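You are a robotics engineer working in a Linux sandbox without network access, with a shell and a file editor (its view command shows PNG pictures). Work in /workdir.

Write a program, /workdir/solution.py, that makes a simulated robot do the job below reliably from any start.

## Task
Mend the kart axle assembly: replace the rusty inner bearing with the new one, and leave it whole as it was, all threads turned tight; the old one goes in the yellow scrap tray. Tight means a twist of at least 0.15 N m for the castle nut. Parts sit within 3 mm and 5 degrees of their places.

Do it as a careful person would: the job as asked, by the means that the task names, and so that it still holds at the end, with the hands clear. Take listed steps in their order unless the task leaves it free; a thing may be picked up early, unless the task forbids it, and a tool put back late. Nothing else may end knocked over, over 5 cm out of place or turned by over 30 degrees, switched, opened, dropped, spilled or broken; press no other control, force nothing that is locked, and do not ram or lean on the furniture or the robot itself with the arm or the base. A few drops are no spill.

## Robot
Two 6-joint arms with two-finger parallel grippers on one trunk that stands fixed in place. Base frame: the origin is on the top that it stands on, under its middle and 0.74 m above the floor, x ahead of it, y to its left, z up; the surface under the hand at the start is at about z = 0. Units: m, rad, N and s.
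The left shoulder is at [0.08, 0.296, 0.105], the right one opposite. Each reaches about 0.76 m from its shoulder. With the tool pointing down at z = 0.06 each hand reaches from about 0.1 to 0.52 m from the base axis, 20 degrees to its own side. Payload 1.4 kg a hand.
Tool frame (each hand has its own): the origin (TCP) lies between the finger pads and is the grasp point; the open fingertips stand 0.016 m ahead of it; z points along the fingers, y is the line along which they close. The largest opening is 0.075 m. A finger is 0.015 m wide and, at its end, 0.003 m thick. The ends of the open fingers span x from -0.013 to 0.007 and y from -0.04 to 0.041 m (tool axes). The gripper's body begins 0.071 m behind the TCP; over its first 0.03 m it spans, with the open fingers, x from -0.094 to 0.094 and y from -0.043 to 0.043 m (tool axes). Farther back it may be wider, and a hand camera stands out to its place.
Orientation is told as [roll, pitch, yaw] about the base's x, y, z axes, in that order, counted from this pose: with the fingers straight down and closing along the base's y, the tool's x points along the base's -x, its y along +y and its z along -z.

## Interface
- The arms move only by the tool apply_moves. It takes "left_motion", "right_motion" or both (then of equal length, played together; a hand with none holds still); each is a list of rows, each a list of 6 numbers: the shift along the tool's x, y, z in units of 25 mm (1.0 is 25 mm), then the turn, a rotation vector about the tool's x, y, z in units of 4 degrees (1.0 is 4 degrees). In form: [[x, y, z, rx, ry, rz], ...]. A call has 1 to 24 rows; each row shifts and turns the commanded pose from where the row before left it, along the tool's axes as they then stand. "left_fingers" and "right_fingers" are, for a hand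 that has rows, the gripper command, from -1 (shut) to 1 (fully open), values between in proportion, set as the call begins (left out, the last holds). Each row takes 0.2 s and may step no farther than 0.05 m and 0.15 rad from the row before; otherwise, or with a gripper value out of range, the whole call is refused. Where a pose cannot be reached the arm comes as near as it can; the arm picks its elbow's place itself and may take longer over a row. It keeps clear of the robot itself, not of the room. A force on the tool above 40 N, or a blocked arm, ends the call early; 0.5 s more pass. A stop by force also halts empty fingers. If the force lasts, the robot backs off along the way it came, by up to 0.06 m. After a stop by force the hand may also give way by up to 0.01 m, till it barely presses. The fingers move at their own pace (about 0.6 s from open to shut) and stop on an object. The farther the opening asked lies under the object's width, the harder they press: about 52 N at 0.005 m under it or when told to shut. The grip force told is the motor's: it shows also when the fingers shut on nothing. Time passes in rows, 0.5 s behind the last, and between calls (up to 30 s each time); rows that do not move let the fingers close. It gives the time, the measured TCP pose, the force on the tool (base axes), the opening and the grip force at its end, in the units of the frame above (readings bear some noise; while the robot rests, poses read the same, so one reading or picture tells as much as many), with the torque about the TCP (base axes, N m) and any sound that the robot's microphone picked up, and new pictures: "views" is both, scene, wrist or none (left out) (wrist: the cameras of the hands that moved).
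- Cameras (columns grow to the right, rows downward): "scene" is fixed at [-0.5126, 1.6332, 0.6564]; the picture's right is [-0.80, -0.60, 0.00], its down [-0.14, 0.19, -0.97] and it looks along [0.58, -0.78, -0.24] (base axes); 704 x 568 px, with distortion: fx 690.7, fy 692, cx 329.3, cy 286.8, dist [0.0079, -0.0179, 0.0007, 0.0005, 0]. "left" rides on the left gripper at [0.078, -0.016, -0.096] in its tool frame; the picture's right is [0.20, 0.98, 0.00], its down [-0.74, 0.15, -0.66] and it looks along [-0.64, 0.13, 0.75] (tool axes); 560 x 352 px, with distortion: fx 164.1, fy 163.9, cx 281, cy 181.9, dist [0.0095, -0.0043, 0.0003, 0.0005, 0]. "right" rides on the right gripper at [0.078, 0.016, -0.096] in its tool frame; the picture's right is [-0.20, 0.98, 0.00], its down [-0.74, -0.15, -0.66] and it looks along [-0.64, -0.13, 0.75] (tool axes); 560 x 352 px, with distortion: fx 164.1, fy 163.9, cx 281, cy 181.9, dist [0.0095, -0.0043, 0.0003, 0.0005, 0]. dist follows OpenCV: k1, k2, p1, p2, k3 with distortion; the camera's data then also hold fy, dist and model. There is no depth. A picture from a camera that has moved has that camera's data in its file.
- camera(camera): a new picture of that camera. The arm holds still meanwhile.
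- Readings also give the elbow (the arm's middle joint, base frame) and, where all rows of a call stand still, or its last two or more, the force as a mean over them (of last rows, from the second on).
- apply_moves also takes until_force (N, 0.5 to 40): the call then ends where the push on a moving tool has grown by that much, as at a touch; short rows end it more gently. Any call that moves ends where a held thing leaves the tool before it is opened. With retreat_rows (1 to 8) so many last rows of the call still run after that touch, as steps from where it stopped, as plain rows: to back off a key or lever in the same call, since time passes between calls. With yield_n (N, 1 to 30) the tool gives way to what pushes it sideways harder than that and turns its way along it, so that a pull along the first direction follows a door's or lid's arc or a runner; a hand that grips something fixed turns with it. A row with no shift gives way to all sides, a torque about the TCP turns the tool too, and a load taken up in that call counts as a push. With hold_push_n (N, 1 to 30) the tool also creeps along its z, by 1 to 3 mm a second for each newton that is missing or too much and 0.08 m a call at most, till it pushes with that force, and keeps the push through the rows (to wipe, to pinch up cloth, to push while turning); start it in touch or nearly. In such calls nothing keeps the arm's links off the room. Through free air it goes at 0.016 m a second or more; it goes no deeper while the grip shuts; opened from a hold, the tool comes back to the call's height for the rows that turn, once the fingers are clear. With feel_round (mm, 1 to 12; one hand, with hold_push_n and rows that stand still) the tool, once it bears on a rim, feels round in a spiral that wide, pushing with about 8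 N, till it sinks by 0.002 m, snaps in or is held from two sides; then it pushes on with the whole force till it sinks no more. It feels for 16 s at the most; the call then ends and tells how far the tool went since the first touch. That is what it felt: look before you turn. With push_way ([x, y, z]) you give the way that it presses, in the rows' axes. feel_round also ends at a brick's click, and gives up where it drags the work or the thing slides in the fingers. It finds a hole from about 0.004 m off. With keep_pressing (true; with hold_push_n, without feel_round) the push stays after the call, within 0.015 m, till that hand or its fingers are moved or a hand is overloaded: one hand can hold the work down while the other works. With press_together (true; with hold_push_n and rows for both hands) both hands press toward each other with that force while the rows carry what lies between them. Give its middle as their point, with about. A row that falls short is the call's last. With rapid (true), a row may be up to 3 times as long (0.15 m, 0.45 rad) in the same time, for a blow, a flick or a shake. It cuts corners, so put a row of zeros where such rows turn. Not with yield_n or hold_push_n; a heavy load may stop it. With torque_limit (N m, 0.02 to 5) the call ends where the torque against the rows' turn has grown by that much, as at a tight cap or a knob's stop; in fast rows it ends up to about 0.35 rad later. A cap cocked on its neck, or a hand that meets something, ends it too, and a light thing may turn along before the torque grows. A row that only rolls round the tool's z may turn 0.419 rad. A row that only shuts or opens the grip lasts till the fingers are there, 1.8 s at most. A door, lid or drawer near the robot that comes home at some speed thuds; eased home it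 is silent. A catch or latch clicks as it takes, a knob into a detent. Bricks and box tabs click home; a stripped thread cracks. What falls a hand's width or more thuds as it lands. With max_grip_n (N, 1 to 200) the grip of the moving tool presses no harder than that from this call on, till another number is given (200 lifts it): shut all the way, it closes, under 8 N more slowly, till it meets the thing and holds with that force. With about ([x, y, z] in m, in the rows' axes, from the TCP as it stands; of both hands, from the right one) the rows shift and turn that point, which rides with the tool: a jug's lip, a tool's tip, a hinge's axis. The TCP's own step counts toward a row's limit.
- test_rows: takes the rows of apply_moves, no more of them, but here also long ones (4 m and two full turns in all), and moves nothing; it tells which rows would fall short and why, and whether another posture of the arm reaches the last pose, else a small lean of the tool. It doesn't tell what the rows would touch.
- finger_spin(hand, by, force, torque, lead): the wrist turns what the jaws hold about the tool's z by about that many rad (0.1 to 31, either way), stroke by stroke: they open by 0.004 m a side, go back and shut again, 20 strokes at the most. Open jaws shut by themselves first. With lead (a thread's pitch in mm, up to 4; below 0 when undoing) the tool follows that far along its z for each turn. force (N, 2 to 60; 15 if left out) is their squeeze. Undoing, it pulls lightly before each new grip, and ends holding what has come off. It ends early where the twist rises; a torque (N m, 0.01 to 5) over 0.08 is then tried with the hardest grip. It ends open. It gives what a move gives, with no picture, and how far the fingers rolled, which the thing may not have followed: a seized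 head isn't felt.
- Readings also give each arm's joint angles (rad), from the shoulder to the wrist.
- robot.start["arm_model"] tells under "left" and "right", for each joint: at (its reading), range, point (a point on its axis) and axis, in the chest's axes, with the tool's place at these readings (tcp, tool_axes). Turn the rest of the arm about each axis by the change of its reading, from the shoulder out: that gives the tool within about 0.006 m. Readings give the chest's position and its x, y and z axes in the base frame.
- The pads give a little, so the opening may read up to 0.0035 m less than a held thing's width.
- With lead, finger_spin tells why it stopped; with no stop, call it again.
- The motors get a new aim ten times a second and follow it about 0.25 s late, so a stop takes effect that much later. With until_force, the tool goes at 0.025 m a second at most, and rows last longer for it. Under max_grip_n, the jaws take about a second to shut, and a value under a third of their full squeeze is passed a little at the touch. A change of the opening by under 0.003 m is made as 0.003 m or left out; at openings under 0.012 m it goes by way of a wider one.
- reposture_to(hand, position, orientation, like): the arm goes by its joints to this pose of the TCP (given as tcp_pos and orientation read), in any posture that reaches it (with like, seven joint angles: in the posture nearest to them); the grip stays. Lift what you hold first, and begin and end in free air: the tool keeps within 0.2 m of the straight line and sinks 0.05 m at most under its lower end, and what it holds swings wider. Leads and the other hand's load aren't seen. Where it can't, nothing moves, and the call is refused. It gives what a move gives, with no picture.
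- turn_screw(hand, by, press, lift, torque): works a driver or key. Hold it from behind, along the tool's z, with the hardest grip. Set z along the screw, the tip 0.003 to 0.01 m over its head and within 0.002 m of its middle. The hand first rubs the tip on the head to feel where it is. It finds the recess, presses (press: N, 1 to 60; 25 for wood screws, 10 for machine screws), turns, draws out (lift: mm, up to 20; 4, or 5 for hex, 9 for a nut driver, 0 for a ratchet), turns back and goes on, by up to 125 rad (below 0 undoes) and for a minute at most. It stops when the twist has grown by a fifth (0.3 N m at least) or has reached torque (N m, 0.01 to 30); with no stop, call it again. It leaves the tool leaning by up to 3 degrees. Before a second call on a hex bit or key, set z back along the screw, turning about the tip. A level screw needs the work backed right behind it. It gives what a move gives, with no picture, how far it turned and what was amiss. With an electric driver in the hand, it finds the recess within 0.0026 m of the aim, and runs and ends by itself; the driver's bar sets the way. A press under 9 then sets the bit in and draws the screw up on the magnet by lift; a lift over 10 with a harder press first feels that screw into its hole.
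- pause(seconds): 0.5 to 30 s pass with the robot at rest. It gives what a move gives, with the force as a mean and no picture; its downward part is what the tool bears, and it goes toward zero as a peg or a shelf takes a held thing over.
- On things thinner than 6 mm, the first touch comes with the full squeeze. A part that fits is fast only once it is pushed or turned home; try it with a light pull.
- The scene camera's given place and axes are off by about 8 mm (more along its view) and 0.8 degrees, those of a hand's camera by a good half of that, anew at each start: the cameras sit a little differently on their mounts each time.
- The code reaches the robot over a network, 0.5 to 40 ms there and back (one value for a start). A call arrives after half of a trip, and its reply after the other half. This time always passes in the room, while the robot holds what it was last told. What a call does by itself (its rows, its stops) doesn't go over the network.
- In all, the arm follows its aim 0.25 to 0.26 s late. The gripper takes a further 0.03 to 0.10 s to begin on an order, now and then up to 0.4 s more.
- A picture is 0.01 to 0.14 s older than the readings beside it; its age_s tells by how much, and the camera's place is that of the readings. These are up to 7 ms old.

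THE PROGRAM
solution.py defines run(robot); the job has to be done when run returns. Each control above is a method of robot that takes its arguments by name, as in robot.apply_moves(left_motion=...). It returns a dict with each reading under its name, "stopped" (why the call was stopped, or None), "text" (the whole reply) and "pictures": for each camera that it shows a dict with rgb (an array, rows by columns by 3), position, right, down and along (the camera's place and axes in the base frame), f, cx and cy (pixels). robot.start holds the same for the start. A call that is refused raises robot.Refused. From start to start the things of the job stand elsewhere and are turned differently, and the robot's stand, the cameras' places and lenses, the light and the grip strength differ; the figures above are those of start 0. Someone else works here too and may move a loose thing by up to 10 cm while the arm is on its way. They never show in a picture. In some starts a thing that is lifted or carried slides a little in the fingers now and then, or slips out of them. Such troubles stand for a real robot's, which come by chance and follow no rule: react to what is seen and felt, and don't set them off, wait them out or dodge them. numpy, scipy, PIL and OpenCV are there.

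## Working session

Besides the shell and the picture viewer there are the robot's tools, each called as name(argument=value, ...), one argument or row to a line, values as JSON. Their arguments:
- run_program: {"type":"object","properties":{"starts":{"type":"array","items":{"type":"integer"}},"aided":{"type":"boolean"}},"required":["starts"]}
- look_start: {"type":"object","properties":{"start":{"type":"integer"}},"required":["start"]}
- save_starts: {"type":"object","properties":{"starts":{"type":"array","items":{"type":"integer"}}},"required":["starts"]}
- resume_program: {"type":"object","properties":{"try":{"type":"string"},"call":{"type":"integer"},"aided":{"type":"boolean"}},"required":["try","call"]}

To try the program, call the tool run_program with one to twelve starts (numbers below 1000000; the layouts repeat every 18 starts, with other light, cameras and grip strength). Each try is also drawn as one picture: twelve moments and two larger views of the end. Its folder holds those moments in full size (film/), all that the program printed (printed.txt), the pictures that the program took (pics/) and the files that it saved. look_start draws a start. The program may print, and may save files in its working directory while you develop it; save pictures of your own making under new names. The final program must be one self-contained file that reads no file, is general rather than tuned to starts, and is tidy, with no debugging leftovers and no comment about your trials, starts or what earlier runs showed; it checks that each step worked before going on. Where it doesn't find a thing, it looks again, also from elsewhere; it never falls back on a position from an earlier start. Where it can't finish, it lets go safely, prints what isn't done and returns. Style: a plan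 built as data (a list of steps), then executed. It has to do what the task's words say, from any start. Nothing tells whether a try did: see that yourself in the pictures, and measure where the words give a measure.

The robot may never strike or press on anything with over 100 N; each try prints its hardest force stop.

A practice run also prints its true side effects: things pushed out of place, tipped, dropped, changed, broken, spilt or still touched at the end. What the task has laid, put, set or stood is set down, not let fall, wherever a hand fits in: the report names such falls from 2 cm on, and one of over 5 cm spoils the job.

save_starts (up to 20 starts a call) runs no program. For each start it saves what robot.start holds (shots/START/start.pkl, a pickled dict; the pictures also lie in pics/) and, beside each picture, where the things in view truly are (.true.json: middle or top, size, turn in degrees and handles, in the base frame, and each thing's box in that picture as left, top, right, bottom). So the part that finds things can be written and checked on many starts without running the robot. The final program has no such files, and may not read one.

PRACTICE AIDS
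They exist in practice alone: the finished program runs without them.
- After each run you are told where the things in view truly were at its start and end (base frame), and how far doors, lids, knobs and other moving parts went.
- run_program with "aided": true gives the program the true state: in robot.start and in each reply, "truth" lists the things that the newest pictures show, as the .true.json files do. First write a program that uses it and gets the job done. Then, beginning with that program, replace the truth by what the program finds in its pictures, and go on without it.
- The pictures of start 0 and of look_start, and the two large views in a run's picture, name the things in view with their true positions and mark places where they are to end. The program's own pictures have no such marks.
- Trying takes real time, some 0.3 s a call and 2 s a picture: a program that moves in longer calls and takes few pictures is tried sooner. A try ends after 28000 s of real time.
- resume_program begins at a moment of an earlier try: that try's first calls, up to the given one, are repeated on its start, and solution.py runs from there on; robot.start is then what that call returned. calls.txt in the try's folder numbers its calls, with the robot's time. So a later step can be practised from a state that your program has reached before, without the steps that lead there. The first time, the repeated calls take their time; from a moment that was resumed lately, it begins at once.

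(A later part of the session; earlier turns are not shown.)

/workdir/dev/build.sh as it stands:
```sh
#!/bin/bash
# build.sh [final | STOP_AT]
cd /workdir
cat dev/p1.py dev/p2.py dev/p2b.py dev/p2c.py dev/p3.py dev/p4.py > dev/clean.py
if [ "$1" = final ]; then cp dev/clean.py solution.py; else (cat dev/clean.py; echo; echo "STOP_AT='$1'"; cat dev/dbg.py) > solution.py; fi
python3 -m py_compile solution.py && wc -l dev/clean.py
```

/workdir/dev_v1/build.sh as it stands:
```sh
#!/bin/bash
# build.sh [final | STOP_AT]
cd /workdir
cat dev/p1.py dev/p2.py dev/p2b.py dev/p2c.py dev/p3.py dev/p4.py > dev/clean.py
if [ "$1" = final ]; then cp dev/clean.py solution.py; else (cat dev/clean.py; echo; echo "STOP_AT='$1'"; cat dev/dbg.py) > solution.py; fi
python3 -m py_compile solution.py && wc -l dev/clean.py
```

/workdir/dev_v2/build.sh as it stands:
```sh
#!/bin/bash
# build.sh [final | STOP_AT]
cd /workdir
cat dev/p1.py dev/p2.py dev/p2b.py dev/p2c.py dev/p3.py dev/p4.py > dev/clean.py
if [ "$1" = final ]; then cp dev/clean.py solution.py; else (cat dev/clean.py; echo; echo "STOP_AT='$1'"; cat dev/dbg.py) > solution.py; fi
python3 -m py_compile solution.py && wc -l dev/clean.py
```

```bash
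cd /workdir && sed -n 420,900p dev/p4.py
```

```text
        if part is NUT:
            yaw = self.unscrew(lean)
        else:
            self.hover_over_axle(part, yaw, lean)
            self.grip_on_axle(part, yaw, lean)
        self.bench.remove(part)
        clear = hand.load.tool(UP * (self.bench.top() + 0.022), yaw)
        hand.bias[2] = 0.0
        hand.move(clear, step=0.007)
        if clear.p[2] - hand.pose().p[2] > 0.02:
            hand.move(hand.pose())
            self.bench.put(hand.let_go(), None)
            raise Mishap(f"the {part.name} does not come off")

    def grip_on_axle(self, part, yaw, lean):
        """Grips the topmost part; for the thin collar the fingertips feel for the bearing under it first."""
        hand, depth = self.hand, 0.007 * (part is COLLAR)
        pose = grasp(ORIGIN, part.seat + part.hold, yaw, lean)
        hand.go(grasp(ORIGIN, part.seat + part.height + 0.006, yaw, lean), 0.0015, 3)
        left = hand.lower(pose.shifted(-UP * depth)) - depth
        if left > 0.004:
            raise Mishap(f"the fingers met something above the {part.name}")
        hand.trim(pose.shifted(UP * (left if depth else max(left, 0.0))), 0.0007, 4)
        hand.take(part, self.bench.seat(part) + UP * (left + part.hold) * bool(depth))

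    def offer(self, seat, yaw, slack=0.004):
        """Lowers the load over the axle to a seat, feeling round wherever it is stopped short; gives its offset there."""
        hand, load, offset = self.hand, self.hand.load, ORIGIN
        self.travel(load.tool(UP * (self.bench.top() + 0.018), yaw))
        hand.go(load.tool(UP * (self.bench.top() + 0.006), yaw), 0.0008, 5)
        for _ in range(4):
            left = hand.lower(load.tool(offset + UP * (seat - 0.006), yaw)) - 0.006
            if left < slack:
                return offset
            if not hand.feel_round(offset + UP * (seat + left), yaw):
                break
            offset = at(hand.load_place(), 0.0)
        hand.move(load.tool(UP * (self.bench.top() + 0.022), yaw), step=0.007)
        if load.part is CAP and CAP in self.bench.fallen and seat + left > AXLE_TIP - 0.008:
            load.tilt = 2
        raise Mishap(f"the {load.part.name} does not go on")

    def withdraw(self):
        self.hand.rise(self.bench.top() + 0.04 - self.hand.pose().p[2])

    def leave_on_axle(self, part):
        """Takes the open hand away and looks whether the part has stayed."""
        self.bench.put(part, None)
        self.withdraw()
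        if not shows_on_axle(self.sight(), part, self.bench.seat(part)):
            self.bench.put(part, ORIGIN)
            self.locate(part)
        if part not in self.bench.mounted:
            raise Mishap(f"the {part.name} did not stay on the axle")

    # The castle nut

    def nut_pose(self, yaw, lean, pull=0.0):
        return grasp(ORIGIN, NUT.seat + max(NUT.hold, self.bench.undone - 0.001) + pull, yaw, lean)

    def stroke(self, start, end, lean, pull=0.0, step=0.14, **options):
        """Turns the hand about the axle."""
        yaws = np.linspace(start, end, 1 + math.ceil(abs(end - start) / step))[1:]
        return self.hand.move(*(self.nut_pose(yaw, lean, pull) for yaw in yaws), **options)

    def grip_nut(self, lean, end):
        """Turns the open jaws to one end of their swing and grips the nut by its flats; gives the swing."""
        hand, widths = self.hand, []
        swing = self.nut_swing(hand, lean) or (self.bench.flats, self.bench.flats + SIXTH)
        inward = (swing[1 - end] - swing[end]) / abs(swing[1] - swing[0])
        for yaw in swing[end] + inward * SIXTH * np.arange(3) / 3:
            self.close_on_nut(yaw, lean)
            if not widths and hand.width < NUT.width + 0.0008:
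                return swing
            widths.append(hand.width * np.exp(6j * yaw))
            hand.let_go()
        self.bench.flats = np.angle(-sum(widths)) / 6
        swing = self.nut_swing(hand, lean) or (self.bench.flats, self.bench.flats + SIXTH)
        self.close_on_nut(swing[end], lean)
        return swing

    def close_on_nut(self, yaw, lean):
        hand = self.hand
        self.stroke(attitude(hand.pose())[0], yaw, lean)
        hand.trim(self.nut_pose(yaw, lean), 0.001, 2)
        hand.take(NUT, self.bench.seat(NUT))

    def nut_is_loose(self, yaw, lean):
        """Pulls lightly at the nut."""
        hand = self.hand
        before = hand.pose().p[2]
        hand.move(self.nut_pose(yaw, lean, 0.011), step=0.005)
        if hand.pose().p[2] - before > 0.0035:
            return True
        hand.move(self.nut_pose(yaw, lean), step=0.01)
        return False

    def unscrew(self, lean):
        """Turns the nut till it comes off; gives the yaw at which the hand holds it."""
        hand, bench = self.hand, self.bench
        swing = self.nut_swing(hand, lean)
        if swing is None:
            raise Mishap("no hand can turn the castle nut")
        self.hover_over_axle(NUT, swing[0], lean)
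        hand.go(self.nut_pose(swing[0], lean), 0.001, 3)
        turned = 0.0
        while turned < 9 * math.tau:
            low, high = self.grip_nut(lean, 0)
            self.stroke(low, high + 0.01, lean, 0.002)
            turned += high - low
            bench.undone = min(THREAD, bench.undone + PITCH * (high - low) / math.tau)
            if bench.undone > THREAD - 0.0011 and self.nut_is_loose(high, lean):
                bench.undone = THREAD
                return high
            hand.let_go()
        raise Mishap("the castle nut does not come off")

    def screw_on(self):
        """Sets the nut on its thread and turns it till it is tight."""
        hand, bench, lean = self.hand, self.bench, self.hand.load.lean
        low, high = self.nut_swing(hand, lean) or (bench.flats, bench.flats + SIXTH)
        self.offer(NUT.seat + THREAD, high, 0.0025)
        bench.undone, travel = THREAD, 0.0
        bench.put(NUT, None)
        while travel < THREAD + 2.5 * PITCH:
            ran = self.stroke(high, low, lean, -0.002, 0.05 if bench.undone < 0.0016 else 0.14, torque_limit=0.3)
            yaw = attitude(hand.pose())[0]
            travel += PITCH * (high - yaw) / math.tau
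            bench.undone = max(0.0, THREAD - travel)
            tight = not ran and self.tighten(yaw, lean)
            hand.move(self.nut_pose(attitude(hand.pose())[0], lean))
            hand.let_go()
            if tight and bench.undone < 0.002:
                bench.undone = 0.0
                return
            if tight:
                raise Mishap("the castle nut jams before it is down")
            low, high = self.grip_nut(lean, 1)
        raise Mishap("the castle nut does not get tight")

    def tighten(self, yaw, lean):
        """Twists on by degrees; tells whether the nut holds against a firm twist."""
        for twist in np.radians(np.arange(1, 9)):
            self.hand.move(self.nut_pose(yaw - twist, lean))
            if self.hand.reading("ft_torque")[2] > 0.5:
                return True
        return False

    # The steps

    def draw_back(self):
        """Takes both hands toward the trunk, away from what stands beside them."""
        for self.hand in self.hands:
            pose = self.hand.pose()
            self.hand.move(pose.shifted(-0.07 * unit(at(pose.p, 0.0))))
            self.hand.move(self.hand.posed(0.21, 0.3 * self.hand.inward, 0.21, 0.0, 0.25))
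        self.hand = None

    def find_assembly(self):
        """Finds the hub, gives it to the nearer hand and measures that hand against it."""
        self.bench = Bench()
        for hand in self.hands:
            hand.forget(ORIGIN)
        for place in LOOKOUTS[:3]:
            sightings = []
            for self.hand in self.hands:
                self.stand_at(place)
                sightings += [(self.hand, point) for point in candidates(self.hand.picture(), HUB, HUB.seat)[:1]]
            if sightings:
                break
        else:
            raise Mishap("the hub was not found")
        main, hub = min(sightings, key=lambda seen: np.linalg.norm(seen[1] - seen[0].foot()))
        self.hands.sort(key=lambda hand: hand is not main)
        for hand in self.hands:
            hand.forget(-hub)
        self.hand = self.hands[1]
        self.rest()
        self.wake(main)
        self.survey = self.calibrate()
        self.hands[1].forget(at(main.foot() - main.chain.points[0], 0.0))
        self.bench.flats = self.bench.turn
        self.bench.studs = find_studs(self.survey, self.bench.drums())

    def find_supplies(self):
        """Finds the new bearing and the tray, and keeps the hands' room at both free of parked parts."""
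        bench = self.bench
        for view in self.survey:
            bench.note_tray(view)
        any(bench.note_part(view, NEW) for view in self.survey)
        bench.note_unknown(self.survey, self.robot_drums())
        if NEW not in bench.lying:
            self.locate(NEW)
        if bench.tray is None:
            self.locate_tray()
        bench.note_unknown(self.survey, self.robot_drums())
        self.use(self.hands[0])
        for part, point, ignored in ((NEW, bench.lying[NEW], ()), (OLD, self.tray_spot(), ("tray",))):
            grip = self.choose_grip(part, point, self.axle_leans(part), *bench.mounted, *ignored)
            if grip:
                self.reserved = np.vstack([self.reserved, hand_points(grasp(point, point[2], *grip[1:]), part.gap)])

    def fetch(self, part, leans=None):
        """Gets a part into a hand, upright and with a fresh grip."""
        for _ in range(5):
            if self.hand.load:
                self.park()
            take = self.take_off if part in self.bench.mounted else self.pick_up
            take(part, dict.fromkeys(self.hands, TIPPING_LEANS[:1]) if self.bench.tilt(part) else leans or self.axle_leans(part))
            if self.hand.load.is_ready:
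                return
        raise Mishap(f"the {part.name} does not stand up")

    def set_aside(self, part):
        if part in self.bench.mounted or self.bench.tilt(part):
            self.fetch(part)
        if self.hand.load:
            self.park()

    def scrap(self, part):
        bench = self.bench
        if not bench.is_in_tray(part):
            leans = self.axle_leans(part)
            grip = self.choose_grip(part, self.tray_spot(), leans, "tray")
            self.fetch(part, grip and {grip[0]: [lean for lean in leans[grip[0]] if lean >= grip[2]]})
            self.carry_to_tray()
        if not bench.is_in_tray(part):
            raise Mishap(f"the {part.name} is not in the tray")
        bench.remove(part)

    def carry_to_tray(self):
        """Takes a fresh look at the tray and stands the load in its middle."""
        hand = self.hand
        for back in (0.05, 0.09, 0.02):
            spot = self.tray_spot()
            self.travel(hand.load.tool(spot - back * heading(hand.radial(spot)) + UP * 0.08, hand.radial(spot)))
            if self.bench.note_tray(hand.picture()):
                return self.set_down(self.tray_spot(), hand.radial(self.tray_spot()))
        self.park()
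        self.locate_tray()
        raise Mishap("the scrap tray was not where it had been")

    def mount(self, part):
        self.fetch(part)
        self.offer(part.seat, self.hand.radial(ORIGIN))
        self.leave_on_axle(self.hand.let_go())

    def align(self, part):
        """Turns the hub back on the axle till its studs stand as they did."""
        lean = self.use_for_axle(self.axle_leans(part))
        hand, yaw = self.hand, self.hand.radial(ORIGIN)
        for tolerance in np.radians([1.8, 2.2, 2.6, 3, 3.5, 4]):
            studs = find_studs([self.hover_over_axle(part, yaw, lean)], self.bench.drums())
            turned = sum(other.turned[part] for other in self.hands)
            error = np.clip(math.remainder(self.bench.studs + turned - studs, math.pi / 2) - turned, -0.7, 0.7)
            if abs(error) < tolerance:
                return
            self.grip_on_axle(part, yaw - error / 2, lean)
            hand.go(Pose(ORIGIN, spin(UP * error)) * hand.pose(), 0.001, 3)
            hand.let_go()
            self.withdraw()
        raise Mishap("the hub does not stand as it did")

    def screw(self, part):
        self.fetch(part)
        self.screw_on()
        self.leave_on_axle(part)

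    def press(self, part):
        self.fetch(part)
        hand, yaw = self.hand, self.hand.radial(ORIGIN)
        offset = self.offer(part.seat, yaw)
        if not hand.snapped:
            hand.lower(hand.load.tool(offset + UP * (part.seat - 0.006), yaw), 0.046)
        if not hand.snapped:
            raise Mishap(f"the {part.name} does not snap home")
        self.leave_on_axle(hand.let_go())

    def lift_clear(self):
        hand = self.hand
        if hand.load and hand.load.part in self.bench.mounted:
            hand.let_go()
        point = hand.pose().p
        if math.hypot(*point[:2]) < 0.03:
            self.withdraw()
        elif point[2] < 0.12:
            hand.rise(0.04)

    def recover(self, problem):
        """Lifts the hand clear after a mishap, and searches for a part that is lost."""
        if isinstance(problem, Lost):
            self.bench.put(problem.part, problem.place)
            self.bench.fallen.add(problem.part)
            self.missing = problem.part
        if self.hand:
            self.lift_clear()
        if self.missing:
            self.locate(self.missing)
            self.missing = None

    def stand_down(self):
        """Sets down what is still held and takes the hand away."""
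        if self.hand:
            self.lift_clear()
            if self.hand.load:
                self.park()
            self.rest()


PLAN = [
    ("draw the hands back", Job.draw_back),
    ("find the axle assembly", Job.find_assembly),
    ("find the new bearing and the scrap tray", Job.find_supplies),
    ("pull off the dust cap", Job.set_aside, CAP),
    ("unscrew the castle nut", Job.set_aside, NUT),
    ("lift off the collar", Job.set_aside, COLLAR),
    ("lift out the outer bearing", Job.set_aside, OUTER),
    ("lift off the hub", Job.set_aside, HUB),
    ("lift off the spacer", Job.set_aside, SPACER),
    ("put the rusty bearing in the scrap tray", Job.scrap, OLD),
    ("fit the new bearing", Job.mount, NEW),
    ("fit the spacer", Job.mount, SPACER),
    ("fit the hub", Job.mount, HUB),
    ("turn the hub as it was", Job.align, HUB),
    ("fit the outer bearing", Job.mount, OUTER),
    ("fit the collar", Job.mount, COLLAR),
    ("screw the castle nut tight", Job.screw, NUT),
    ("press on the dust cap", Job.press, CAP),
    ("take the hands clear", Job.stand_down),
]


def attempt(job, robot, action, *arguments):
    """Does a step, again after a mishap; gives None or what went wrong last."""
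    problem = None
    for _ in range(6):
        try:
            if problem:
                job.recover(problem)
            action(job, *arguments)
            return None
        except (Mishap, robot.Refused) as error:
            problem = error
    return problem


def run(robot):
    job = Job(robot)
    for index, (_, action, *arguments) in enumerate(PLAN):
        problem = attempt(job, robot, action, *arguments)
        if problem:
            attempt(job, robot, Job.stand_down)
            print(f"Stopped: {problem}. Not done: " + "; ".join(step[0] for step in PLAN[index:]))
            return
```

```bash
cd /workdir && dev/build.sh "" && python3 tmp/t15.py 'castle nut' 029; python3 tmp/t16.py 029; ls runs | tail
```

```text
1727 dev/clean.py
029_start2 802 l held err [ 1.   0.9 -1.3] tilt 1 true-found [-0.9  0.5  0. ] ['0.0064']
029_start37 751 r held err [ 1.1 -0.  -1.1] tilt 1 true-found [-2.3  1.6  0. ] ['0.0059']
029_start44 890 r held err [ 3.4 -1.5 -0.5] tilt 0 true-found [ 0.4 -0.7  0. ] ['0.0107', 'False', '0.009']
029_start44 934 r held err [ 3.3 -1.3 -0.2] tilt 0 true-found [ 0.3 -0.7  0. ] ['0.0106', 'True', '0.0054']
029_start6 728 r held err [-0.3  0.6 -0.8] tilt 0 true-found [-1.  -0.7  0. ] ['0.0058']
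029_start2 802 0.75 [ 1.   0.9 -1.3] [ 0.8  0.3 -0.8]
029_start37 751 0.98 [ 1.1 -0.  -1.1] [ 0.7  0.3 -0.8]
029_start44 890 0.78 [ 3.4 -1.5 -0.5] [ 4.3 -1.8 -0.4]
029_start44 934 0.76 [ 3.3 -1.3 -0.2] [ 4.3 -1.5 -0.2]
029_start6 728 0.94 [-0.3  0.6 -0.8] [-0.9  0.4 -1. ]
castle nut 5 5 mean [ 1.7 -0.3 -0.8] rms [2.2 1.  0.9] after [2.8 1.1 0.7]
collar 4 4 mean [ 0.6  0.  -0.9] rms [0.7 0.6 0.9] after [1.2 0.7 0.6]
dust cap 8 8 mean [ 1.8 -0.1 -0.7] rms [2.4 0.5 1.6] after [2.5 0.8 1.9]
hub 4 4 mean [ 0.2  0.4 -3.2] rms [1.1 0.5 3.5] after [1.  0.3 3.2]
new bearing 3 3 mean [ 2.6  0.  -1. ] rms [2.7 0.2 1. ] after [3.2 0.2 1.2]
outer bearing 4 4 mean [ 0.5  0.1 -1. ] rms [0.7 0.4 1.3] after [1.  0.7 0.6]
spacer 4 4 mean [ 1.7  0.1 -0. ] rms [2.8 0.8 0.7] after [2.6 0.5 0.6]
026_start53
027_start0
027_start2
027_start6
028_start37
028_start44
029_start2
029_start37
029_start44
029_start6
```

```bash
cd /workdir && cat dev/dbg.py && tail -5 solution.py && cat tmp/summ.py
```

```text
import pickle, time as _time, functools, traceback
np.set_printoptions(suppress=True, linewidth=200)
def mm(v): return np.round(np.asarray(v)*1000,1)
def dg(v): return np.round(np.degrees(v),1)
_LOGF=open('trace.txt','w'); _N=[0]; SHOTS=[]; _STACK=[]; _T=[0.0]; _JOB=[None]
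def note(*a): print('#',*a,file=_LOGF,flush=True)
def _show(a):
    if isinstance(a,Part): return a.name
    if isinstance(a,Hand): return a.side
    if isinstance(a,Pose): return f'P{mm(a.p)}{dg(attitude(a))}'
    if isinstance(a,np.ndarray): return str(mm(a)) if a.size<=3 else f'arr{mm(a.mean(0))}'
    if isinstance(a,(float,np.floating)): return str(round(float(a),4))
    if isinstance(a,tuple): return '('+','.join(map(_show,a))+')'
    if isinstance(a,list): return f'list{len(a)}'
    if isinstance(a,View): return f'view{getattr(a,"n","")}'
    if isinstance(a,dict): return ''.join(h.side[0] for h in a)
    if callable(a): return ''
    return str(a)
_call=Hand.call
def _traced(self, control, **a):
    r=_call(self, control, **a); _N[0]+=1; _T[0]=r.get('time',0)
    if control!='camera':
        e=self.read_pose().minus(self.command); p=self.pose()
        extra=[l for l in r['text'].split('\n') if not l.startswith(('left_','right_','time','chest','head','truth','pictures','stops so far')) and 'joints allow' not in l]
        print(_N[0],self.side[0],r['time'],'at',mm(p.p),dg(attitude(p)),'lag',mm(e[:3]),dg(e[3:]),'F',self.reading('force'),'Tz',self.reading('ft_torque')[2],'w',round(self.width*1000,1),'rows',len(a.get(self.side+'_motion',[])),' | '.join(extra)[:300],file=_LOGF,flush=True)
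    else: print(_N[0],self.side[0],'picture',file=_LOGF,flush=True)
    return r
Hand.call=_traced
_picture=Hand.picture
def _kept(self):
    v=_picture(self); v.truth=self.reply.get('truth'); v.n=_N[0]
    b=_JOB[0].bench if _JOB[0] else None
    v.rec=dict(n=v.n,side=self.side,rgb=v.image.astype(np.uint8),K=v.K,dist=v.dist,p=v.pose.p,R=v.pose.R,truth=v.truth,blocked=np.packbits(v.blocked),width=self.width,tag='/'.join(_STACK),drums=b and b.drums(),lying=b and {k.name:x for k,x in b.lying.items()})
    SHOTS.append(v.rec); return v
Hand.picture=_kept
_place=Hand.place
def _placed(self,view):
    _place(self,view)
    if hasattr(view,'rec'): view.rec.update(p=view.pose.p,R=view.pose.R)
Hand.place=_placed
def _wrap(owner,name,stack=False):
    f=owner[name] if isinstance(owner,dict) else getattr(owner,name)
    @functools.wraps(f)
    def g(*a,**k):
        args=' '.join(_show(x) for x in (a if isinstance(owner,dict) else a[1:]))
        if stack: _STACK.append(f'{name} {args}'[:32].strip()); note('>'*len(_STACK),name,args)
        try: r=f(*a,**k)
        except Exception as e:
            note('!!',name,args,repr(e)); raise
        finally:
            if stack: _STACK.pop()
        if not stack or r is not None: note('  =',name,args,'->',_show(r))
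        return r
    if isinstance(owner,dict): owner[name]=g
    else: setattr(owner,name,g)
for _n in 'calibrate locate locate_tray pick_up lift close_on set_down park take_off unscrew screw_on recover rest leave_on_axle align'.split(): _wrap(Job,_n,True)
for _n in 'choose_grip free_spot tighten nut_is_loose'.split(): _wrap(Job,_n)
for _n in 'lower is_allowed feel_round'.split(): _wrap(Hand,_n)
_fs=fit_stand
def fit_stand(view,*a):
    r=_fs(view,*a); note('  stand share',round(r[0],2)); return r
_fse=fit_seat
def fit_seat(*a):
    r=_fse(*a); note('  seat share',round(r[0],2)); return r
_fp=find_part
def find_part(view,part,covers,solids,hint,postures):
    r=_fp(view,part,covers,solids,hint,postures); post=r and max(postures,key=lambda p:p.R[:,2]@r[1])
    note('  find',part.name,'view',view.n,'hint',_show(hint),'->',_show(r and r[0]),'' if r is None else str(round(float(agreement(view,part,post.shifted(r[0]),np.zeros((1,3)),0.04,covers)[0]),2))+('' if r[1][2]>0.5 else 'side%d'%math.degrees(bearing(r[1])))); return r
_ft=find_tray
def find_tray(view,covers):
    r=_ft(view,covers); note('  tray view',view.n,round(r[0],2),_show(r[1])); return r
def _extra(job,tag):
    _STACK.append(tag); v=job.hand.picture(); _STACK.pop(); h=job.hand
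    v.rec.update(tool=(h.pose().p,h.pose().R),offset=h.load and h.load.offset,held=h.load and h.load.part.name)
_soa=shows_on_axle
def shows_on_axle(view,part,seat):
    pose,s=fit_part(view,part,Pose(seat),0.002,FLAT,[] if part in (NUT,CAP) else [(0,0,0.006,OLD.seat,AXLE_TIP)]); note('* on%.2f'%(s+colour_share(view,part,pose))); return _soa(view,part,seat)
_fst=find_studs
def find_studs(*a):
    r=_fst(*a); note('* studs%.1f'%math.degrees(r)); return r
_of=Job.offer
def _of2(self,seat,yaw,*a):
    self.travel(self.hand.load.tool(UP*(self.bench.top()+0.018),yaw)); _extra(self,'held'); return _of(self,seat,yaw,*a)
Job.offer=_of2
_attempt=attempt
def attempt(job,robot,action,*arguments):
    _JOB[0]=job; name=' '.join([action.__name__]+[_show(a) for a in arguments]); note('=====',name)
    if STOP_AT and name.startswith(STOP_AT): raise KeyboardInterrupt
    def logged(job,*a):
        try: action(job,*a)
        except Exception as e:
            print(f'[{_T[0]:.0f}s #{_N[0]}] {name}: {e!r}'); note('!!!!',name,repr(e)); raise
    return _attempt(job,robot,logged,*arguments)
_run=run
def run(robot):
    try: _run(robot)
    except KeyboardInterrupt: pass
    except Exception: print(traceback.format_exc()[-1200:])
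    finally:
        print(f'end {_T[0]:.0f}s calls {_N[0]} cpu {_time.process_time():.0f}',[ (h.side[0],h.calibrated) for h in _JOB[0].hands])
        pickle.dump(dict(shots=SHOTS,bare=_JOB[0].bench.bare),open('shots.pkl','wb'))
    except KeyboardInterrupt: pass
    except Exception: print(traceback.format_exc()[-1200:])
    finally:
        print(f'end {_T[0]:.0f}s calls {_N[0]} cpu {_time.process_time():.0f}',[ (h.side[0],h.calibrated) for h in _JOB[0].hands])
        pickle.dump(dict(shots=SHOTS,bare=_JOB[0].bench.bare),open('shots.pkl','wb'))
import sys,re
for run in sys.argv[1:]:
    print('---',run); cur=None; t=0; n=0; items=[]; t0=0; n0=0
    def flush():
        if cur: print(f'{cur[:22]:22s} #{n0:<4d}{t-t0:4.0f}s',' '.join(items)[:330])
    for l in open(f'runs/{run}/trace.txt'):
        if l.startswith('# ====='): flush(); cur=l[8:].strip(); items=[]; t0=t; n0=n
        elif l[0]!='#':
            w=l.split(); n=int(w[0])
            if w[2]!='picture': t=float(w[2])
            if 'snap' in l: items.append('SNAP')
            if 'thud' in l: items.append('THUD')
            if 'reach' in l: items.append(f'REACH#{n}')
            if 'stopped' in l: items.append(f'STOP#{n}')
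        elif '= lower' in l: items.append('L%.1f'%(float(l.split('->')[1])*1000))
        elif '!!!!' in l: items.append(f'!!#{n}'+l.split('(',1)[1].strip()[:45])
        elif 'stand share' in l: items.append('s'+l.split()[-1])
        elif l.startswith('#   find'):
            m=re.search(r'hint (None|\[.*?\]) -> (None|\[.*?\]) *(\S*)',l); 
            if m[2]=='None': items.append('f-')
            else:
                p=[float(x) for x in m[2][1:-1].split()]
                if m[1]=='None': items.append(f'f({p[0]:.0f},{p[1]:.0f}){m[3]}')
                else: h=[float(x) for x in m[1][1:-1].split()]; items.append(f'f({p[0]-h[0]:+.1f},{p[1]-h[1]:+.1f}){m[3]}')
        elif '= free_spot' in l: items.append('spot'+re.sub(r' +',' ',l.split('->')[1].strip()))
        elif '= feel_round' in l: items.append('R'+l.split()[-1][0])
        elif '= tighten' in l: items.append('T'+l.split()[-1][0])
        elif '= nut_is_loose' in l: items.append('N'+l.split()[-1][0])
        elif 'tray view' in l and 'find_ass' not in cur: items.append('tray'+' '.join(l.split()[4:7]))
        elif l.startswith('# *'): items.append(l[3:].strip())
    flush()
```

run_program(
  starts=[54,55,56,57,58,59,60,61,62,63,64,65],
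  aided=true,
)

```text
start 54: the program ran to its end; ended at 939 s after 699 calls; force stops 0; side effects: none; picture: runs/030_start54/film.png
truly, at the start (base frame, m): new bearing middle [0.183, -0.222, 0.006], turned 43.0 degrees; kart hub middle [0.265, -0.12, 0.066], turned -90.0 degrees; dust cap middle [0.265, -0.12, 0.11], turned -90.0 degrees; yellow scrap tray top [0.37, 0.1, 0.004], turned -90.0 degrees; yellow scrap tray middle [0.37, 0.1, 0.014], turned -90.0 degrees; kart axle leaflet middle [0.545, -0.096, 0.133], turned -87.0 degrees; motor leaflet middle [0.59, 0.341, 0.133], turned 180.0 degrees; new spark plug middle [0.288, 0.515, 0.049], turned 180.0 degrees; carton leaflet middle [0.49, -0.621, 0.133], turned 0.0 degrees; reed block middle [0.222, 0.515, 0.027], turned 180.0 degrees; parts block middle [0.21, 0.515, 0.013], turned 180.0 degrees; small carburetor middle [0.135, 0.515, 0.064], turned 180.0 degrees; filter dish middle [0.3, 0.615, 0.006], turned 180.0 degrees; finned cylinder middle [0.703, 0.526, 0.026], turned -174.0 degrees
truly, at the end (base frame, m): new bearing middle [0.265, -0.12, 0.042], turned -18.0 degrees; kart hub middle [0.265, -0.12, 0.066], turned -91.0 degrees; dust cap middle [0.265, -0.12, 0.11], turned -90.0 degrees; rusty inner bearing middle [0.373, 0.104, 0.01], turned -80.0 degrees; yellow scrap tray top [0.37, 0.1, 0.004], turned -90.0 degrees; new spark plug middle [0.288, 0.515, 0.049], turned 180.0 degrees; reed block middle [0.222, 0.515, 0.027], turned 180.0 degrees; small carburetor middle [0.135, 0.515, 0.064], turned 180.0 degrees; parts block middle [0.21, 0.515, 0.013], turned 180.0 degrees; yellow scrap tray middle [0.37, 0.1, 0.014], turned -90.0 degrees; kart axle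 leaflet middle [0.545, -0.096, 0.133], turned -87.0 degrees; motor leaflet middle [0.59, 0.341, 0.133], turned 180.0 degrees
end 939s calls 683 cpu 46 [('r', True), ('l', False)]

start 55: the program ran to its end; ended at 943 s after 716 calls; force stops 0; side effects: none; picture: runs/030_start55/film.png
truly, at the start (base frame, m): new bearing middle [0.124, -0.026, 0.006], turned 114.0 degrees; kart hub middle [0.265, -0.07, 0.066], turned -90.0 degrees; dust cap middle [0.265, -0.07, 0.11], turned -90.0 degrees; yellow scrap tray top [0.37, 0.15, 0.004], turned -90.0 degrees; yellow scrap tray middle [0.37, 0.15, 0.014], turned -90.0 degrees; new spark plug middle [0.288, 0.565, 0.049], turned 180.0 degrees; reed block middle [0.222, 0.565, 0.027], turned 180.0 degrees; carton leaflet middle [0.49, -0.571, 0.133], turned 0.0 degrees; parts block middle [0.21, 0.565, 0.013], turned 180.0 degrees; motor leaflet middle [0.59, 0.391, 0.133], turned 180.0 degrees; small carburetor middle [0.135, 0.565, 0.064], turned 180.0 degrees; kart axle leaflet middle [0.601, -0.028, 0.133], turned -79.0 degrees; filter dish middle [0.3, 0.665, 0.006], turned 180.0 degrees; pleated filter middle [0.21, 0.665, 0.014], turned 180.0 degrees
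truly, at the end (base frame, m): new bearing middle [0.265, -0.07, 0.042], turned 86.0 degrees; kart hub middle [0.265, -0.07, 0.066], turned -89.0 degrees; dust cap middle [0.265, -0.07, 0.11], turned -89.0 degrees; rusty inner bearing middle [0.373, 0.156, 0.01], turned -83.0 degrees; yellow scrap tray top [0.37, 0.15, 0.004], turned -90.0 degrees; yellow scrap tray middle [0.37, 0.15, 0.014], turned -90.0 degrees; new spark plug middle [0.288, 0.565, 0.049], turned 180.0 degrees; reed block middle [0.222, 0.565, 0.027], turned 180.0 degrees; small carburetor middle [0.135, 0.565, 0.064], turned 180.0 degrees; parts block middle [0.21, 0.565, 0.013], turned 180.0 degrees; motor leaflet middle [0.59, 0.391, 0.133], turned 180.0 degrees; carton leaflet middle [0.49, -0.571, 0.133], turned 0.0 degrees
[379s #250] set_aside spacer: Lost('the spacer is lost or out of reach')
end 943s calls 700 cpu 45 [('r', True), ('l', False)]

start 56: the program ran to its end; ended at 1052 s after 792 calls; force stops 0; side effects: none; picture: runs/030_start56/film.png
truly, at the start (base frame, m): new bearing middle [0.43, -0.232, 0.006], turned 141.0 degrees; kart hub middle [0.315, 0.03, 0.066], turned -90.0 degrees; dust cap middle [0.315, 0.03, 0.11], turned -90.0 degrees; yellow scrap tray top [0.42, 0.25, 0.004], turned -90.0 degrees; yellow scrap tray middle [0.42, 0.25, 0.014], turned -90.0 degrees; carton leaflet middle [0.54, -0.471, 0.133], turned 0.0 degrees; motor leaflet middle [0.64, 0.491, 0.133], turned 180.0 degrees; kart axle leaflet middle [0.62, 0.001, 0.133], turned -97.0 degrees; new spark plug middle [0.338, 0.665, 0.049], turned 180.0 degrees; reed block middle [0.272, 0.665, 0.027], turned 180.0 degrees; label feeder middle [0.23, -0.654, 0.038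], turned 0.0 degrees; parts block middle [0.26, 0.665, 0.013], turned 180.0 degrees; small returns carton left top flap middle [0.43, -0.695, 0.01], turned to 0.0 degrees (shut 90.0, open 0.0); small returns carton front top flap middle [0.465, -0.691, 0.004], turned to 0.0 degrees (shut 90.0, open 0.0); small carburetor middle [0.185, 0.665, 0.064], turned 180.0 degrees
truly, at the end (base frame, m): kart hub middle [0.316, 0.03, 0.066], turned -91.0 degrees; dust cap middle [0.316, 0.03, 0.11], turned -90.0 degrees; rusty inner bearing middle [0.427, 0.249, 0.01], turned -52.0 degrees; yellow scrap tray top [0.42, 0.251, 0.004], turned -90.0 degrees; yellow scrap tray middle [0.42, 0.251, 0.014], turned -90.0 degrees; carton leaflet middle [0.54, -0.471, 0.133], turned 0.0 degrees
truly, parts that move: small returns carton left top flap turns from 90 (shut) to 0 (open) degrees: 0 at the start, 0 to 0 on the way, 0 at the end; small returns carton front top flap turns from 90 (shut) to 0 (open) degrees: 0 at the start, 0 to 0 on the way, 0 at the end
end 1052s calls 775 cpu 53 [('l', True), ('r', True)]

start 57: the program ran to its end; ended at 941 s after 689 calls; force stops 0; side effects: none; picture: runs/030_start57/film.png
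truly, at the start (base frame, m): new bearing middle [0.105, 0.057, 0.006], turned 74.0 degrees; kart hub middle [0.165, -0.07, 0.066], turned -90.0 degrees; dust cap middle [0.165, -0.07, 0.11], turned -90.0 degrees; yellow scrap tray top [0.27, 0.15, 0.004], turned -90.0 degrees; motor leaflet middle [0.49, 0.391, 0.133], turned 180.0 degrees; yellow scrap tray middle [0.27, 0.15, 0.014], turned -90.0 degrees; carton leaflet middle [0.39, -0.571, 0.133], turned 0.0 degrees; kart axle leaflet middle [0.512, -0.008, 0.133], turned -108.0 degrees; new spark plug middle [0.188, 0.565, 0.049], turned 180.0 degrees; reed block middle [0.122, 0.565, 0.027], turned 180.0 degrees; parts block middle [0.11, 0.565, 0.013], turned 180.0 degrees; filter dish middle [0.2, 0.665, 0.006], turned 180.0 degrees
truly, at the end (base frame, m): new bearing middle [0.165, -0.07, 0.042], turned -8.0 degrees; kart hub middle [0.164, -0.07, 0.066], turned -90.0 degrees; dust cap middle [0.164, -0.07, 0.11], turned -90.0 degrees; rusty inner bearing middle [0.271, 0.151, 0.01], turned -92.0 degrees; yellow scrap tray top [0.27, 0.15, 0.004], turned -90.0 degrees; motor leaflet middle [0.49, 0.391, 0.133], turned 180.0 degrees; yellow scrap tray middle [0.27, 0.15, 0.014], turned -90.0 degrees; carton leaflet middle [0.39, -0.571, 0.133], turned 0.0 degrees; reed block middle [0.122, 0.565, 0.027], turned 180.0 degrees; parts block middle [0.11, 0.565, 0.013], turned 180.0 degrees
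end 941s calls 673 cpu 42 [('r', True), ('l', False)]

start 58: the program ran to its end; ended at 1147 s after 960 calls; force stops 0; side effects: none; picture: runs/030_start58/film.png
truly, at the start (base frame, m): new bearing middle [0.351, -0.28, 0.006], turned -118.0 degrees; kart hub middle [0.315, -0.07, 0.066], turned -90.0 degrees; dust cap middle [0.315, -0.07, 0.11], turned -90.0 degrees; yellow scrap tray top [0.42, 0.15, 0.004], turned -90.0 degrees; yellow scrap tray middle [0.42, 0.15, 0.014], turned -90.0 degrees; motor leaflet middle [0.64, 0.395, 0.133], turned 179.0 degrees; new spark plug middle [0.338, 0.565, 0.049], turned 180.0 degrees; reed block middle [0.272, 0.565, 0.027], turned 180.0 degrees; parts block middle [0.26, 0.565, 0.013], turned 180.0 degrees; carton leaflet middle [0.54, -0.571, 0.133], turned 0.0 degrees; small carburetor middle [0.185, 0.565, 0.064], turned 180.0 degrees; kart axle leaflet middle [0.625, -0.028, 0.133], turned -90.0 degrees; filter dish middle [0.35, 0.665, 0.006], turned 180.0 degrees; pleated filter middle [0.26, 0.665, 0.014], turned 180.0 degrees; filter cover middle [0.17, 0.655, 0.005], turned 180.0 degrees
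truly, at the end (base frame, m): kart hub middle [0.315, -0.07, 0.066], turned -91.0 degrees; dust cap middle [0.315, -0.07, 0.11], turned -90.0 degrees; rusty inner bearing middle [0.424, 0.154, 0.01], turned -82.0 degrees; yellow scrap tray top [0.42, 0.15, 0.004], turned -90.0 degrees; small carburetor middle [0.185, 0.565, 0.064], turned 180.0 degrees; yellow scrap tray middle [0.42, 0.15, 0.014], turned -90.0 degrees; new spark plug middle [0.338, 0.565, 0.049], turned 180.0 degrees; reed block middle [0.272, 0.565, 0.027], turned 180.0 degrees; parts block middle [0.26, 0.565, 0.013], turned 180.0 degrees
[632s #517] mount hub: Lost('the hub is lost or out of reach')
end 1147s calls 943 cpu 53 [('r', True), ('l', False)]

start 59: the program ran to its end; ended at 1009 s after 757 calls; force stops 0; side effects: none; picture: runs/030_start59/film.png
truly, at the start (base frame, m): new bearing middle [0.378, -0.106, 0.006], turned -32.0 degrees; kart hub middle [0.315, 0.03, 0.066], turned -90.0 degrees; dust cap middle [0.315, 0.03, 0.11], turned -90.0 degrees; yellow scrap tray top [0.42, 0.25, 0.004], turned -90.0 degrees; yellow scrap tray middle [0.42, 0.25, 0.014], turned -90.0 degrees; carton leaflet middle [0.54, -0.471, 0.133], turned 0.0 degrees; motor leaflet middle [0.64, 0.491, 0.133], turned 180.0 degrees; kart axle leaflet middle [0.616, 0.038, 0.133], turned -83.0 degrees; new spark plug middle [0.338, 0.665, 0.049], turned 180.0 degrees; reed block middle [0.272, 0.665, 0.027], turned 180.0 degrees; label feeder middle [0.23, -0.654, 0.038], turned 0.0 degrees; parts block middle [0.26, 0.665, 0.013], turned 180.0 degrees; small returns carton left top flap middle [0.43, -0.695, 0.01], turned to 0.0 degrees (shut 90.0, open 0.0); small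 carburetor middle [0.185, 0.665, 0.064], turned 180.0 degrees
truly, at the end (base frame, m): kart hub middle [0.315, 0.03, 0.066], turned -91.0 degrees; dust cap middle [0.315, 0.03, 0.11], turned -90.0 degrees; rusty inner bearing middle [0.427, 0.249, 0.01], turned -44.0 degrees; yellow scrap tray top [0.42, 0.25, 0.004], turned -90.0 degrees; yellow scrap tray middle [0.42, 0.25, 0.014], turned -90.0 degrees; carton leaflet middle [0.54, -0.471, 0.133], turned 0.0 degrees
truly, parts that move: small returns carton left top flap turns from 90 (shut) to 0 (open) degrees: 0 at the start, 0 to 0 on the way, 0 at the end
[451s #301] scrap rusty bearing: Lost('the rusty bearing is lost or out of reach')
end 1009s calls 738 cpu 44 [('l', True), ('r', False)]

start 60: the program ran to its end; ended at 930 s after 710 calls; force stops 0; side effects: none; picture: runs/030_start60/film.png
truly, at the start (base frame, m): new bearing middle [0.203, -0.173, 0.006], turned 59.0 degrees; kart hub middle [0.215, -0.02, 0.066], turned -90.0 degrees; dust cap middle [0.215, -0.02, 0.11], turned -90.0 degrees; yellow scrap tray top [0.32, 0.2, 0.004], turned -90.0 degrees; yellow scrap tray middle [0.32, 0.2, 0.014], turned -90.0 degrees; motor leaflet middle [0.54, 0.441, 0.133], turned 180.0 degrees; carton leaflet middle [0.44, -0.521, 0.133], turned 0.0 degrees; kart axle leaflet middle [0.52, -0.041, 0.133], turned -98.0 degrees; new spark plug middle [0.238, 0.615, 0.049], turned 180.0 degrees; reed block middle [0.172, 0.615, 0.027], turned 180.0 degrees; parts block middle [0.16, 0.615, 0.013], turned 180.0 degrees; finned cylinder middle [0.653, 0.626, 0.026], turned -174.0 degrees; small carburetor middle [0.085, 0.615, 0.064], turned 180.0 degrees
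truly, at the end (base frame, m): new bearing middle [0.215, -0.02, 0.042], turned 44.0 degrees; kart hub middle [0.215, -0.02, 0.066], turned -90.0 degrees; dust cap middle [0.215, -0.02, 0.11], turned -90.0 degrees; rusty inner bearing middle [0.323, 0.206, 0.01], turned -88.0 degrees; yellow scrap tray top [0.32, 0.2, 0.004], turned -90.0 degrees; yellow scrap tray middle [0.32, 0.2, 0.014], turned -90.0 degrees; carton leaflet middle [0.44, -0.521, 0.133], turned 0.0 degrees; motor leaflet middle [0.54, 0.441, 0.133], turned 180.0 degrees; new spark plug middle [0.238, 0.615, 0.049], turned 180.0 degrees; kart axle leaflet middle [0.52, -0.041, 0.133], turned -98.0 degrees
end 930s calls 694 cpu 43 [('r', True), ('l', False)]

start 61: the simulator could not run this start; take another

start 62: the program ran to its end; ended at 1227 s after 1007 calls; force stops 0; side effects: none; picture: runs/030_start62/film.png
truly, at the start (base frame, m): new bearing middle [0.39, -0.125, 0.006], turned -106.0 degrees; kart hub middle [0.315, -0.02, 0.066], turned -90.0 degrees; dust cap middle [0.315, -0.02, 0.11], turned -90.0 degrees; yellow scrap tray top [0.42, 0.2, 0.004], turned -90.0 degrees; yellow scrap tray middle [0.42, 0.2, 0.014], turned -90.0 degrees; carton leaflet middle [0.54, -0.521, 0.133], turned 0.0 degrees; motor leaflet middle [0.64, 0.441, 0.133], turned 180.0 degrees; new spark plug middle [0.338, 0.615, 0.049], turned 180.0 degrees; reed block middle [0.272, 0.615, 0.027], turned 180.0 degrees; parts block middle [0.26, 0.615, 0.013], turned 180.0 degrees; kart axle leaflet middle [0.634, 0.016, 0.133], turned -79.0 degrees; small carburetor middle [0.185, 0.615, 0.064], turned 180.0 degrees; filter dish middle [0.35, 0.715, 0.006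], turned 180.0 degrees; label feeder middle [0.23, -0.704, 0.038], turned 0.0 degrees
truly, at the end (base frame, m): new bearing middle [0.315, -0.02, 0.042], turned -88.0 degrees; bearing spacer tube middle [0.315, -0.02, 0.066], turned -89.0 degrees; kart hub middle [0.315, -0.02, 0.066], turned -89.0 degrees; dust cap middle [0.315, -0.02, 0.11], turned -90.0 degrees; rusty inner bearing middle [0.423, 0.201, 0.01], turned -53.0 degrees; yellow scrap tray top [0.42, 0.2, 0.004], turned -90.0 degrees; yellow scrap tray middle [0.42, 0.2, 0.014], turned -90.0 degrees; new spark plug middle [0.338, 0.615, 0.049], turned 180.0 degrees; small carburetor middle [0.185, 0.615, 0.064], turned 180.0 degrees; reed block middle [0.272, 0.615, 0.027], turned 180.0 degrees; carton leaflet middle [0.54, -0.521, 0.133], turned 0.0 degrees; parts block middle [0.26, 0.615, 0.013], turned 180.0 degrees
end 1227s calls 993 cpu 55 [('r', True), ('l', True)]

start 63: the program ran to its end; ended at 950 s after 713 calls; force stops 0; side effects: none; picture: runs/030_start63/film.png
truly, at the start (base frame, m): new bearing middle [0.111, 0.151, 0.006], turned -5.0 degrees; kart hub middle [0.215, 0.03, 0.066], turned -90.0 degrees; dust cap middle [0.215, 0.03, 0.11], turned -90.0 degrees; yellow scrap tray top [0.32, 0.25, 0.004], turned -90.0 degrees; yellow scrap tray middle [0.32, 0.25, 0.014], turned -90.0 degrees; carton leaflet middle [0.44, -0.471, 0.133], turned 0.0 degrees; kart axle leaflet middle [0.535, 0.087, 0.133], turned -103.0 degrees; motor leaflet middle [0.54, 0.491, 0.133], turned 180.0 degrees; new spark plug middle [0.238, 0.665, 0.049], turned 180.0 degrees; small returns carton front top flap middle [0.365, -0.691, 0.004], turned to 0.0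 degrees (shut 90.0, open 0.0); small returns carton left top flap middle [0.33, -0.695, 0.01], turned to 0.0 degrees (shut 90.0, open 0.0); small returns carton back top flap middle [0.515, -0.691, 0.013], turned to 0.0 degrees (shut 90.0, open 0.0); reed block middle [0.172, 0.665, 0.027], turned 180.0 degrees
truly, at the end (base frame, m): kart hub middle [0.215, 0.029, 0.066], turned -90.0 degrees; dust cap middle [0.215, 0.029, 0.11], turned -90.0 degrees; rusty inner bearing middle [0.321, 0.251, 0.01], turned -40.0 degrees; yellow scrap tray top [0.32, 0.25, 0.004], turned -90.0 degrees; yellow scrap tray middle [0.32, 0.25, 0.014], turned -90.0 degrees; carton leaflet middle [0.44, -0.471, 0.133], turned 0.0 degrees; kart axle leaflet middle [0.535, 0.087, 0.133], turned -103.0 degrees; motor leaflet middle [0.54, 0.491, 0.133], turned 180.0 degrees
truly, parts that move: small returns carton front top flap turns from 90 (shut) to 0 (open) degrees: 0 at the start, 0 to 0 on the way, 0 at the end; small returns carton left top flap turns from 90 (shut) to 0 (open) degrees: 0 at the start, 0 to 0 on the way, 0 at the end; small returns carton back top flap turns from 90 (shut) to 0 (open) degrees: 0 at the start, 0 to 0 on the way, 0 at the end
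end 950s calls 697 cpu 44 [('l', True), ('r', False)]

start 64: the simulator could not run this start; take another

start 65: the program ran to its end; ended at 1203 s after 1009 calls; force stops 0; side effects: none; picture: runs/030_start65/film.png
truly, at the start (base frame, m): new bearing middle [0.153, -0.016, 0.006], turned -112.0 degrees; kart hub middle [0.315, 0.03, 0.066], turned -90.0 degrees; dust cap middle [0.315, 0.03, 0.11], turned -90.0 degrees; yellow scrap tray top [0.42, 0.25, 0.004], turned -90.0 degrees; yellow scrap tray middle [0.42, 0.25, 0.014], turned -90.0 degrees; carton leaflet middle [0.54, -0.471, 0.133], turned 0.0 degrees; kart axle leaflet middle [0.597, 0.044, 0.133], turned -94.0 degrees; motor leaflet middle [0.64, 0.491, 0.133], turned 180.0 degrees; new spark plug middle [0.338, 0.665, 0.049], turned 180.0 degrees; label feeder middle [0.23, -0.654, 0.038], turned 0.0 degrees; reed block middle [0.272, 0.665, 0.027], turned 180.0 degrees; parts block middle [0.26, 0.665, 0.013], turned 180.0 degrees; small returns carton left top flap middle [0.43, -0.695, 0.01], turned to 0.0 degrees (shut 90.0, open 0.0); small carburetor middle [0.185, 0.665, 0.064], turned 180.0 degrees
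truly, at the end (base frame, m): kart hub middle [0.315, 0.031, 0.066], turned -90.0 degrees; dust cap middle [0.315, 0.031, 0.11], turned -90.0 degrees; rusty inner bearing middle [0.424, 0.249, 0.01], turned -53.0 degrees; yellow scrap tray top [0.421, 0.25, 0.004], turned -90.0 degrees; yellow scrap tray middle [0.421, 0.25, 0.014], turned -90.0 degrees; carton leaflet middle [0.54, -0.471, 0.133], turned 0.0 degrees
truly, parts that move: small returns carton left top flap turns from 90 (shut) to 0 (open) degrees: 0 at the start, 0 to 0 on the way, 0 at the end
end 1203s calls 993 cpu 52 [('l', True), ('r', False)]
```

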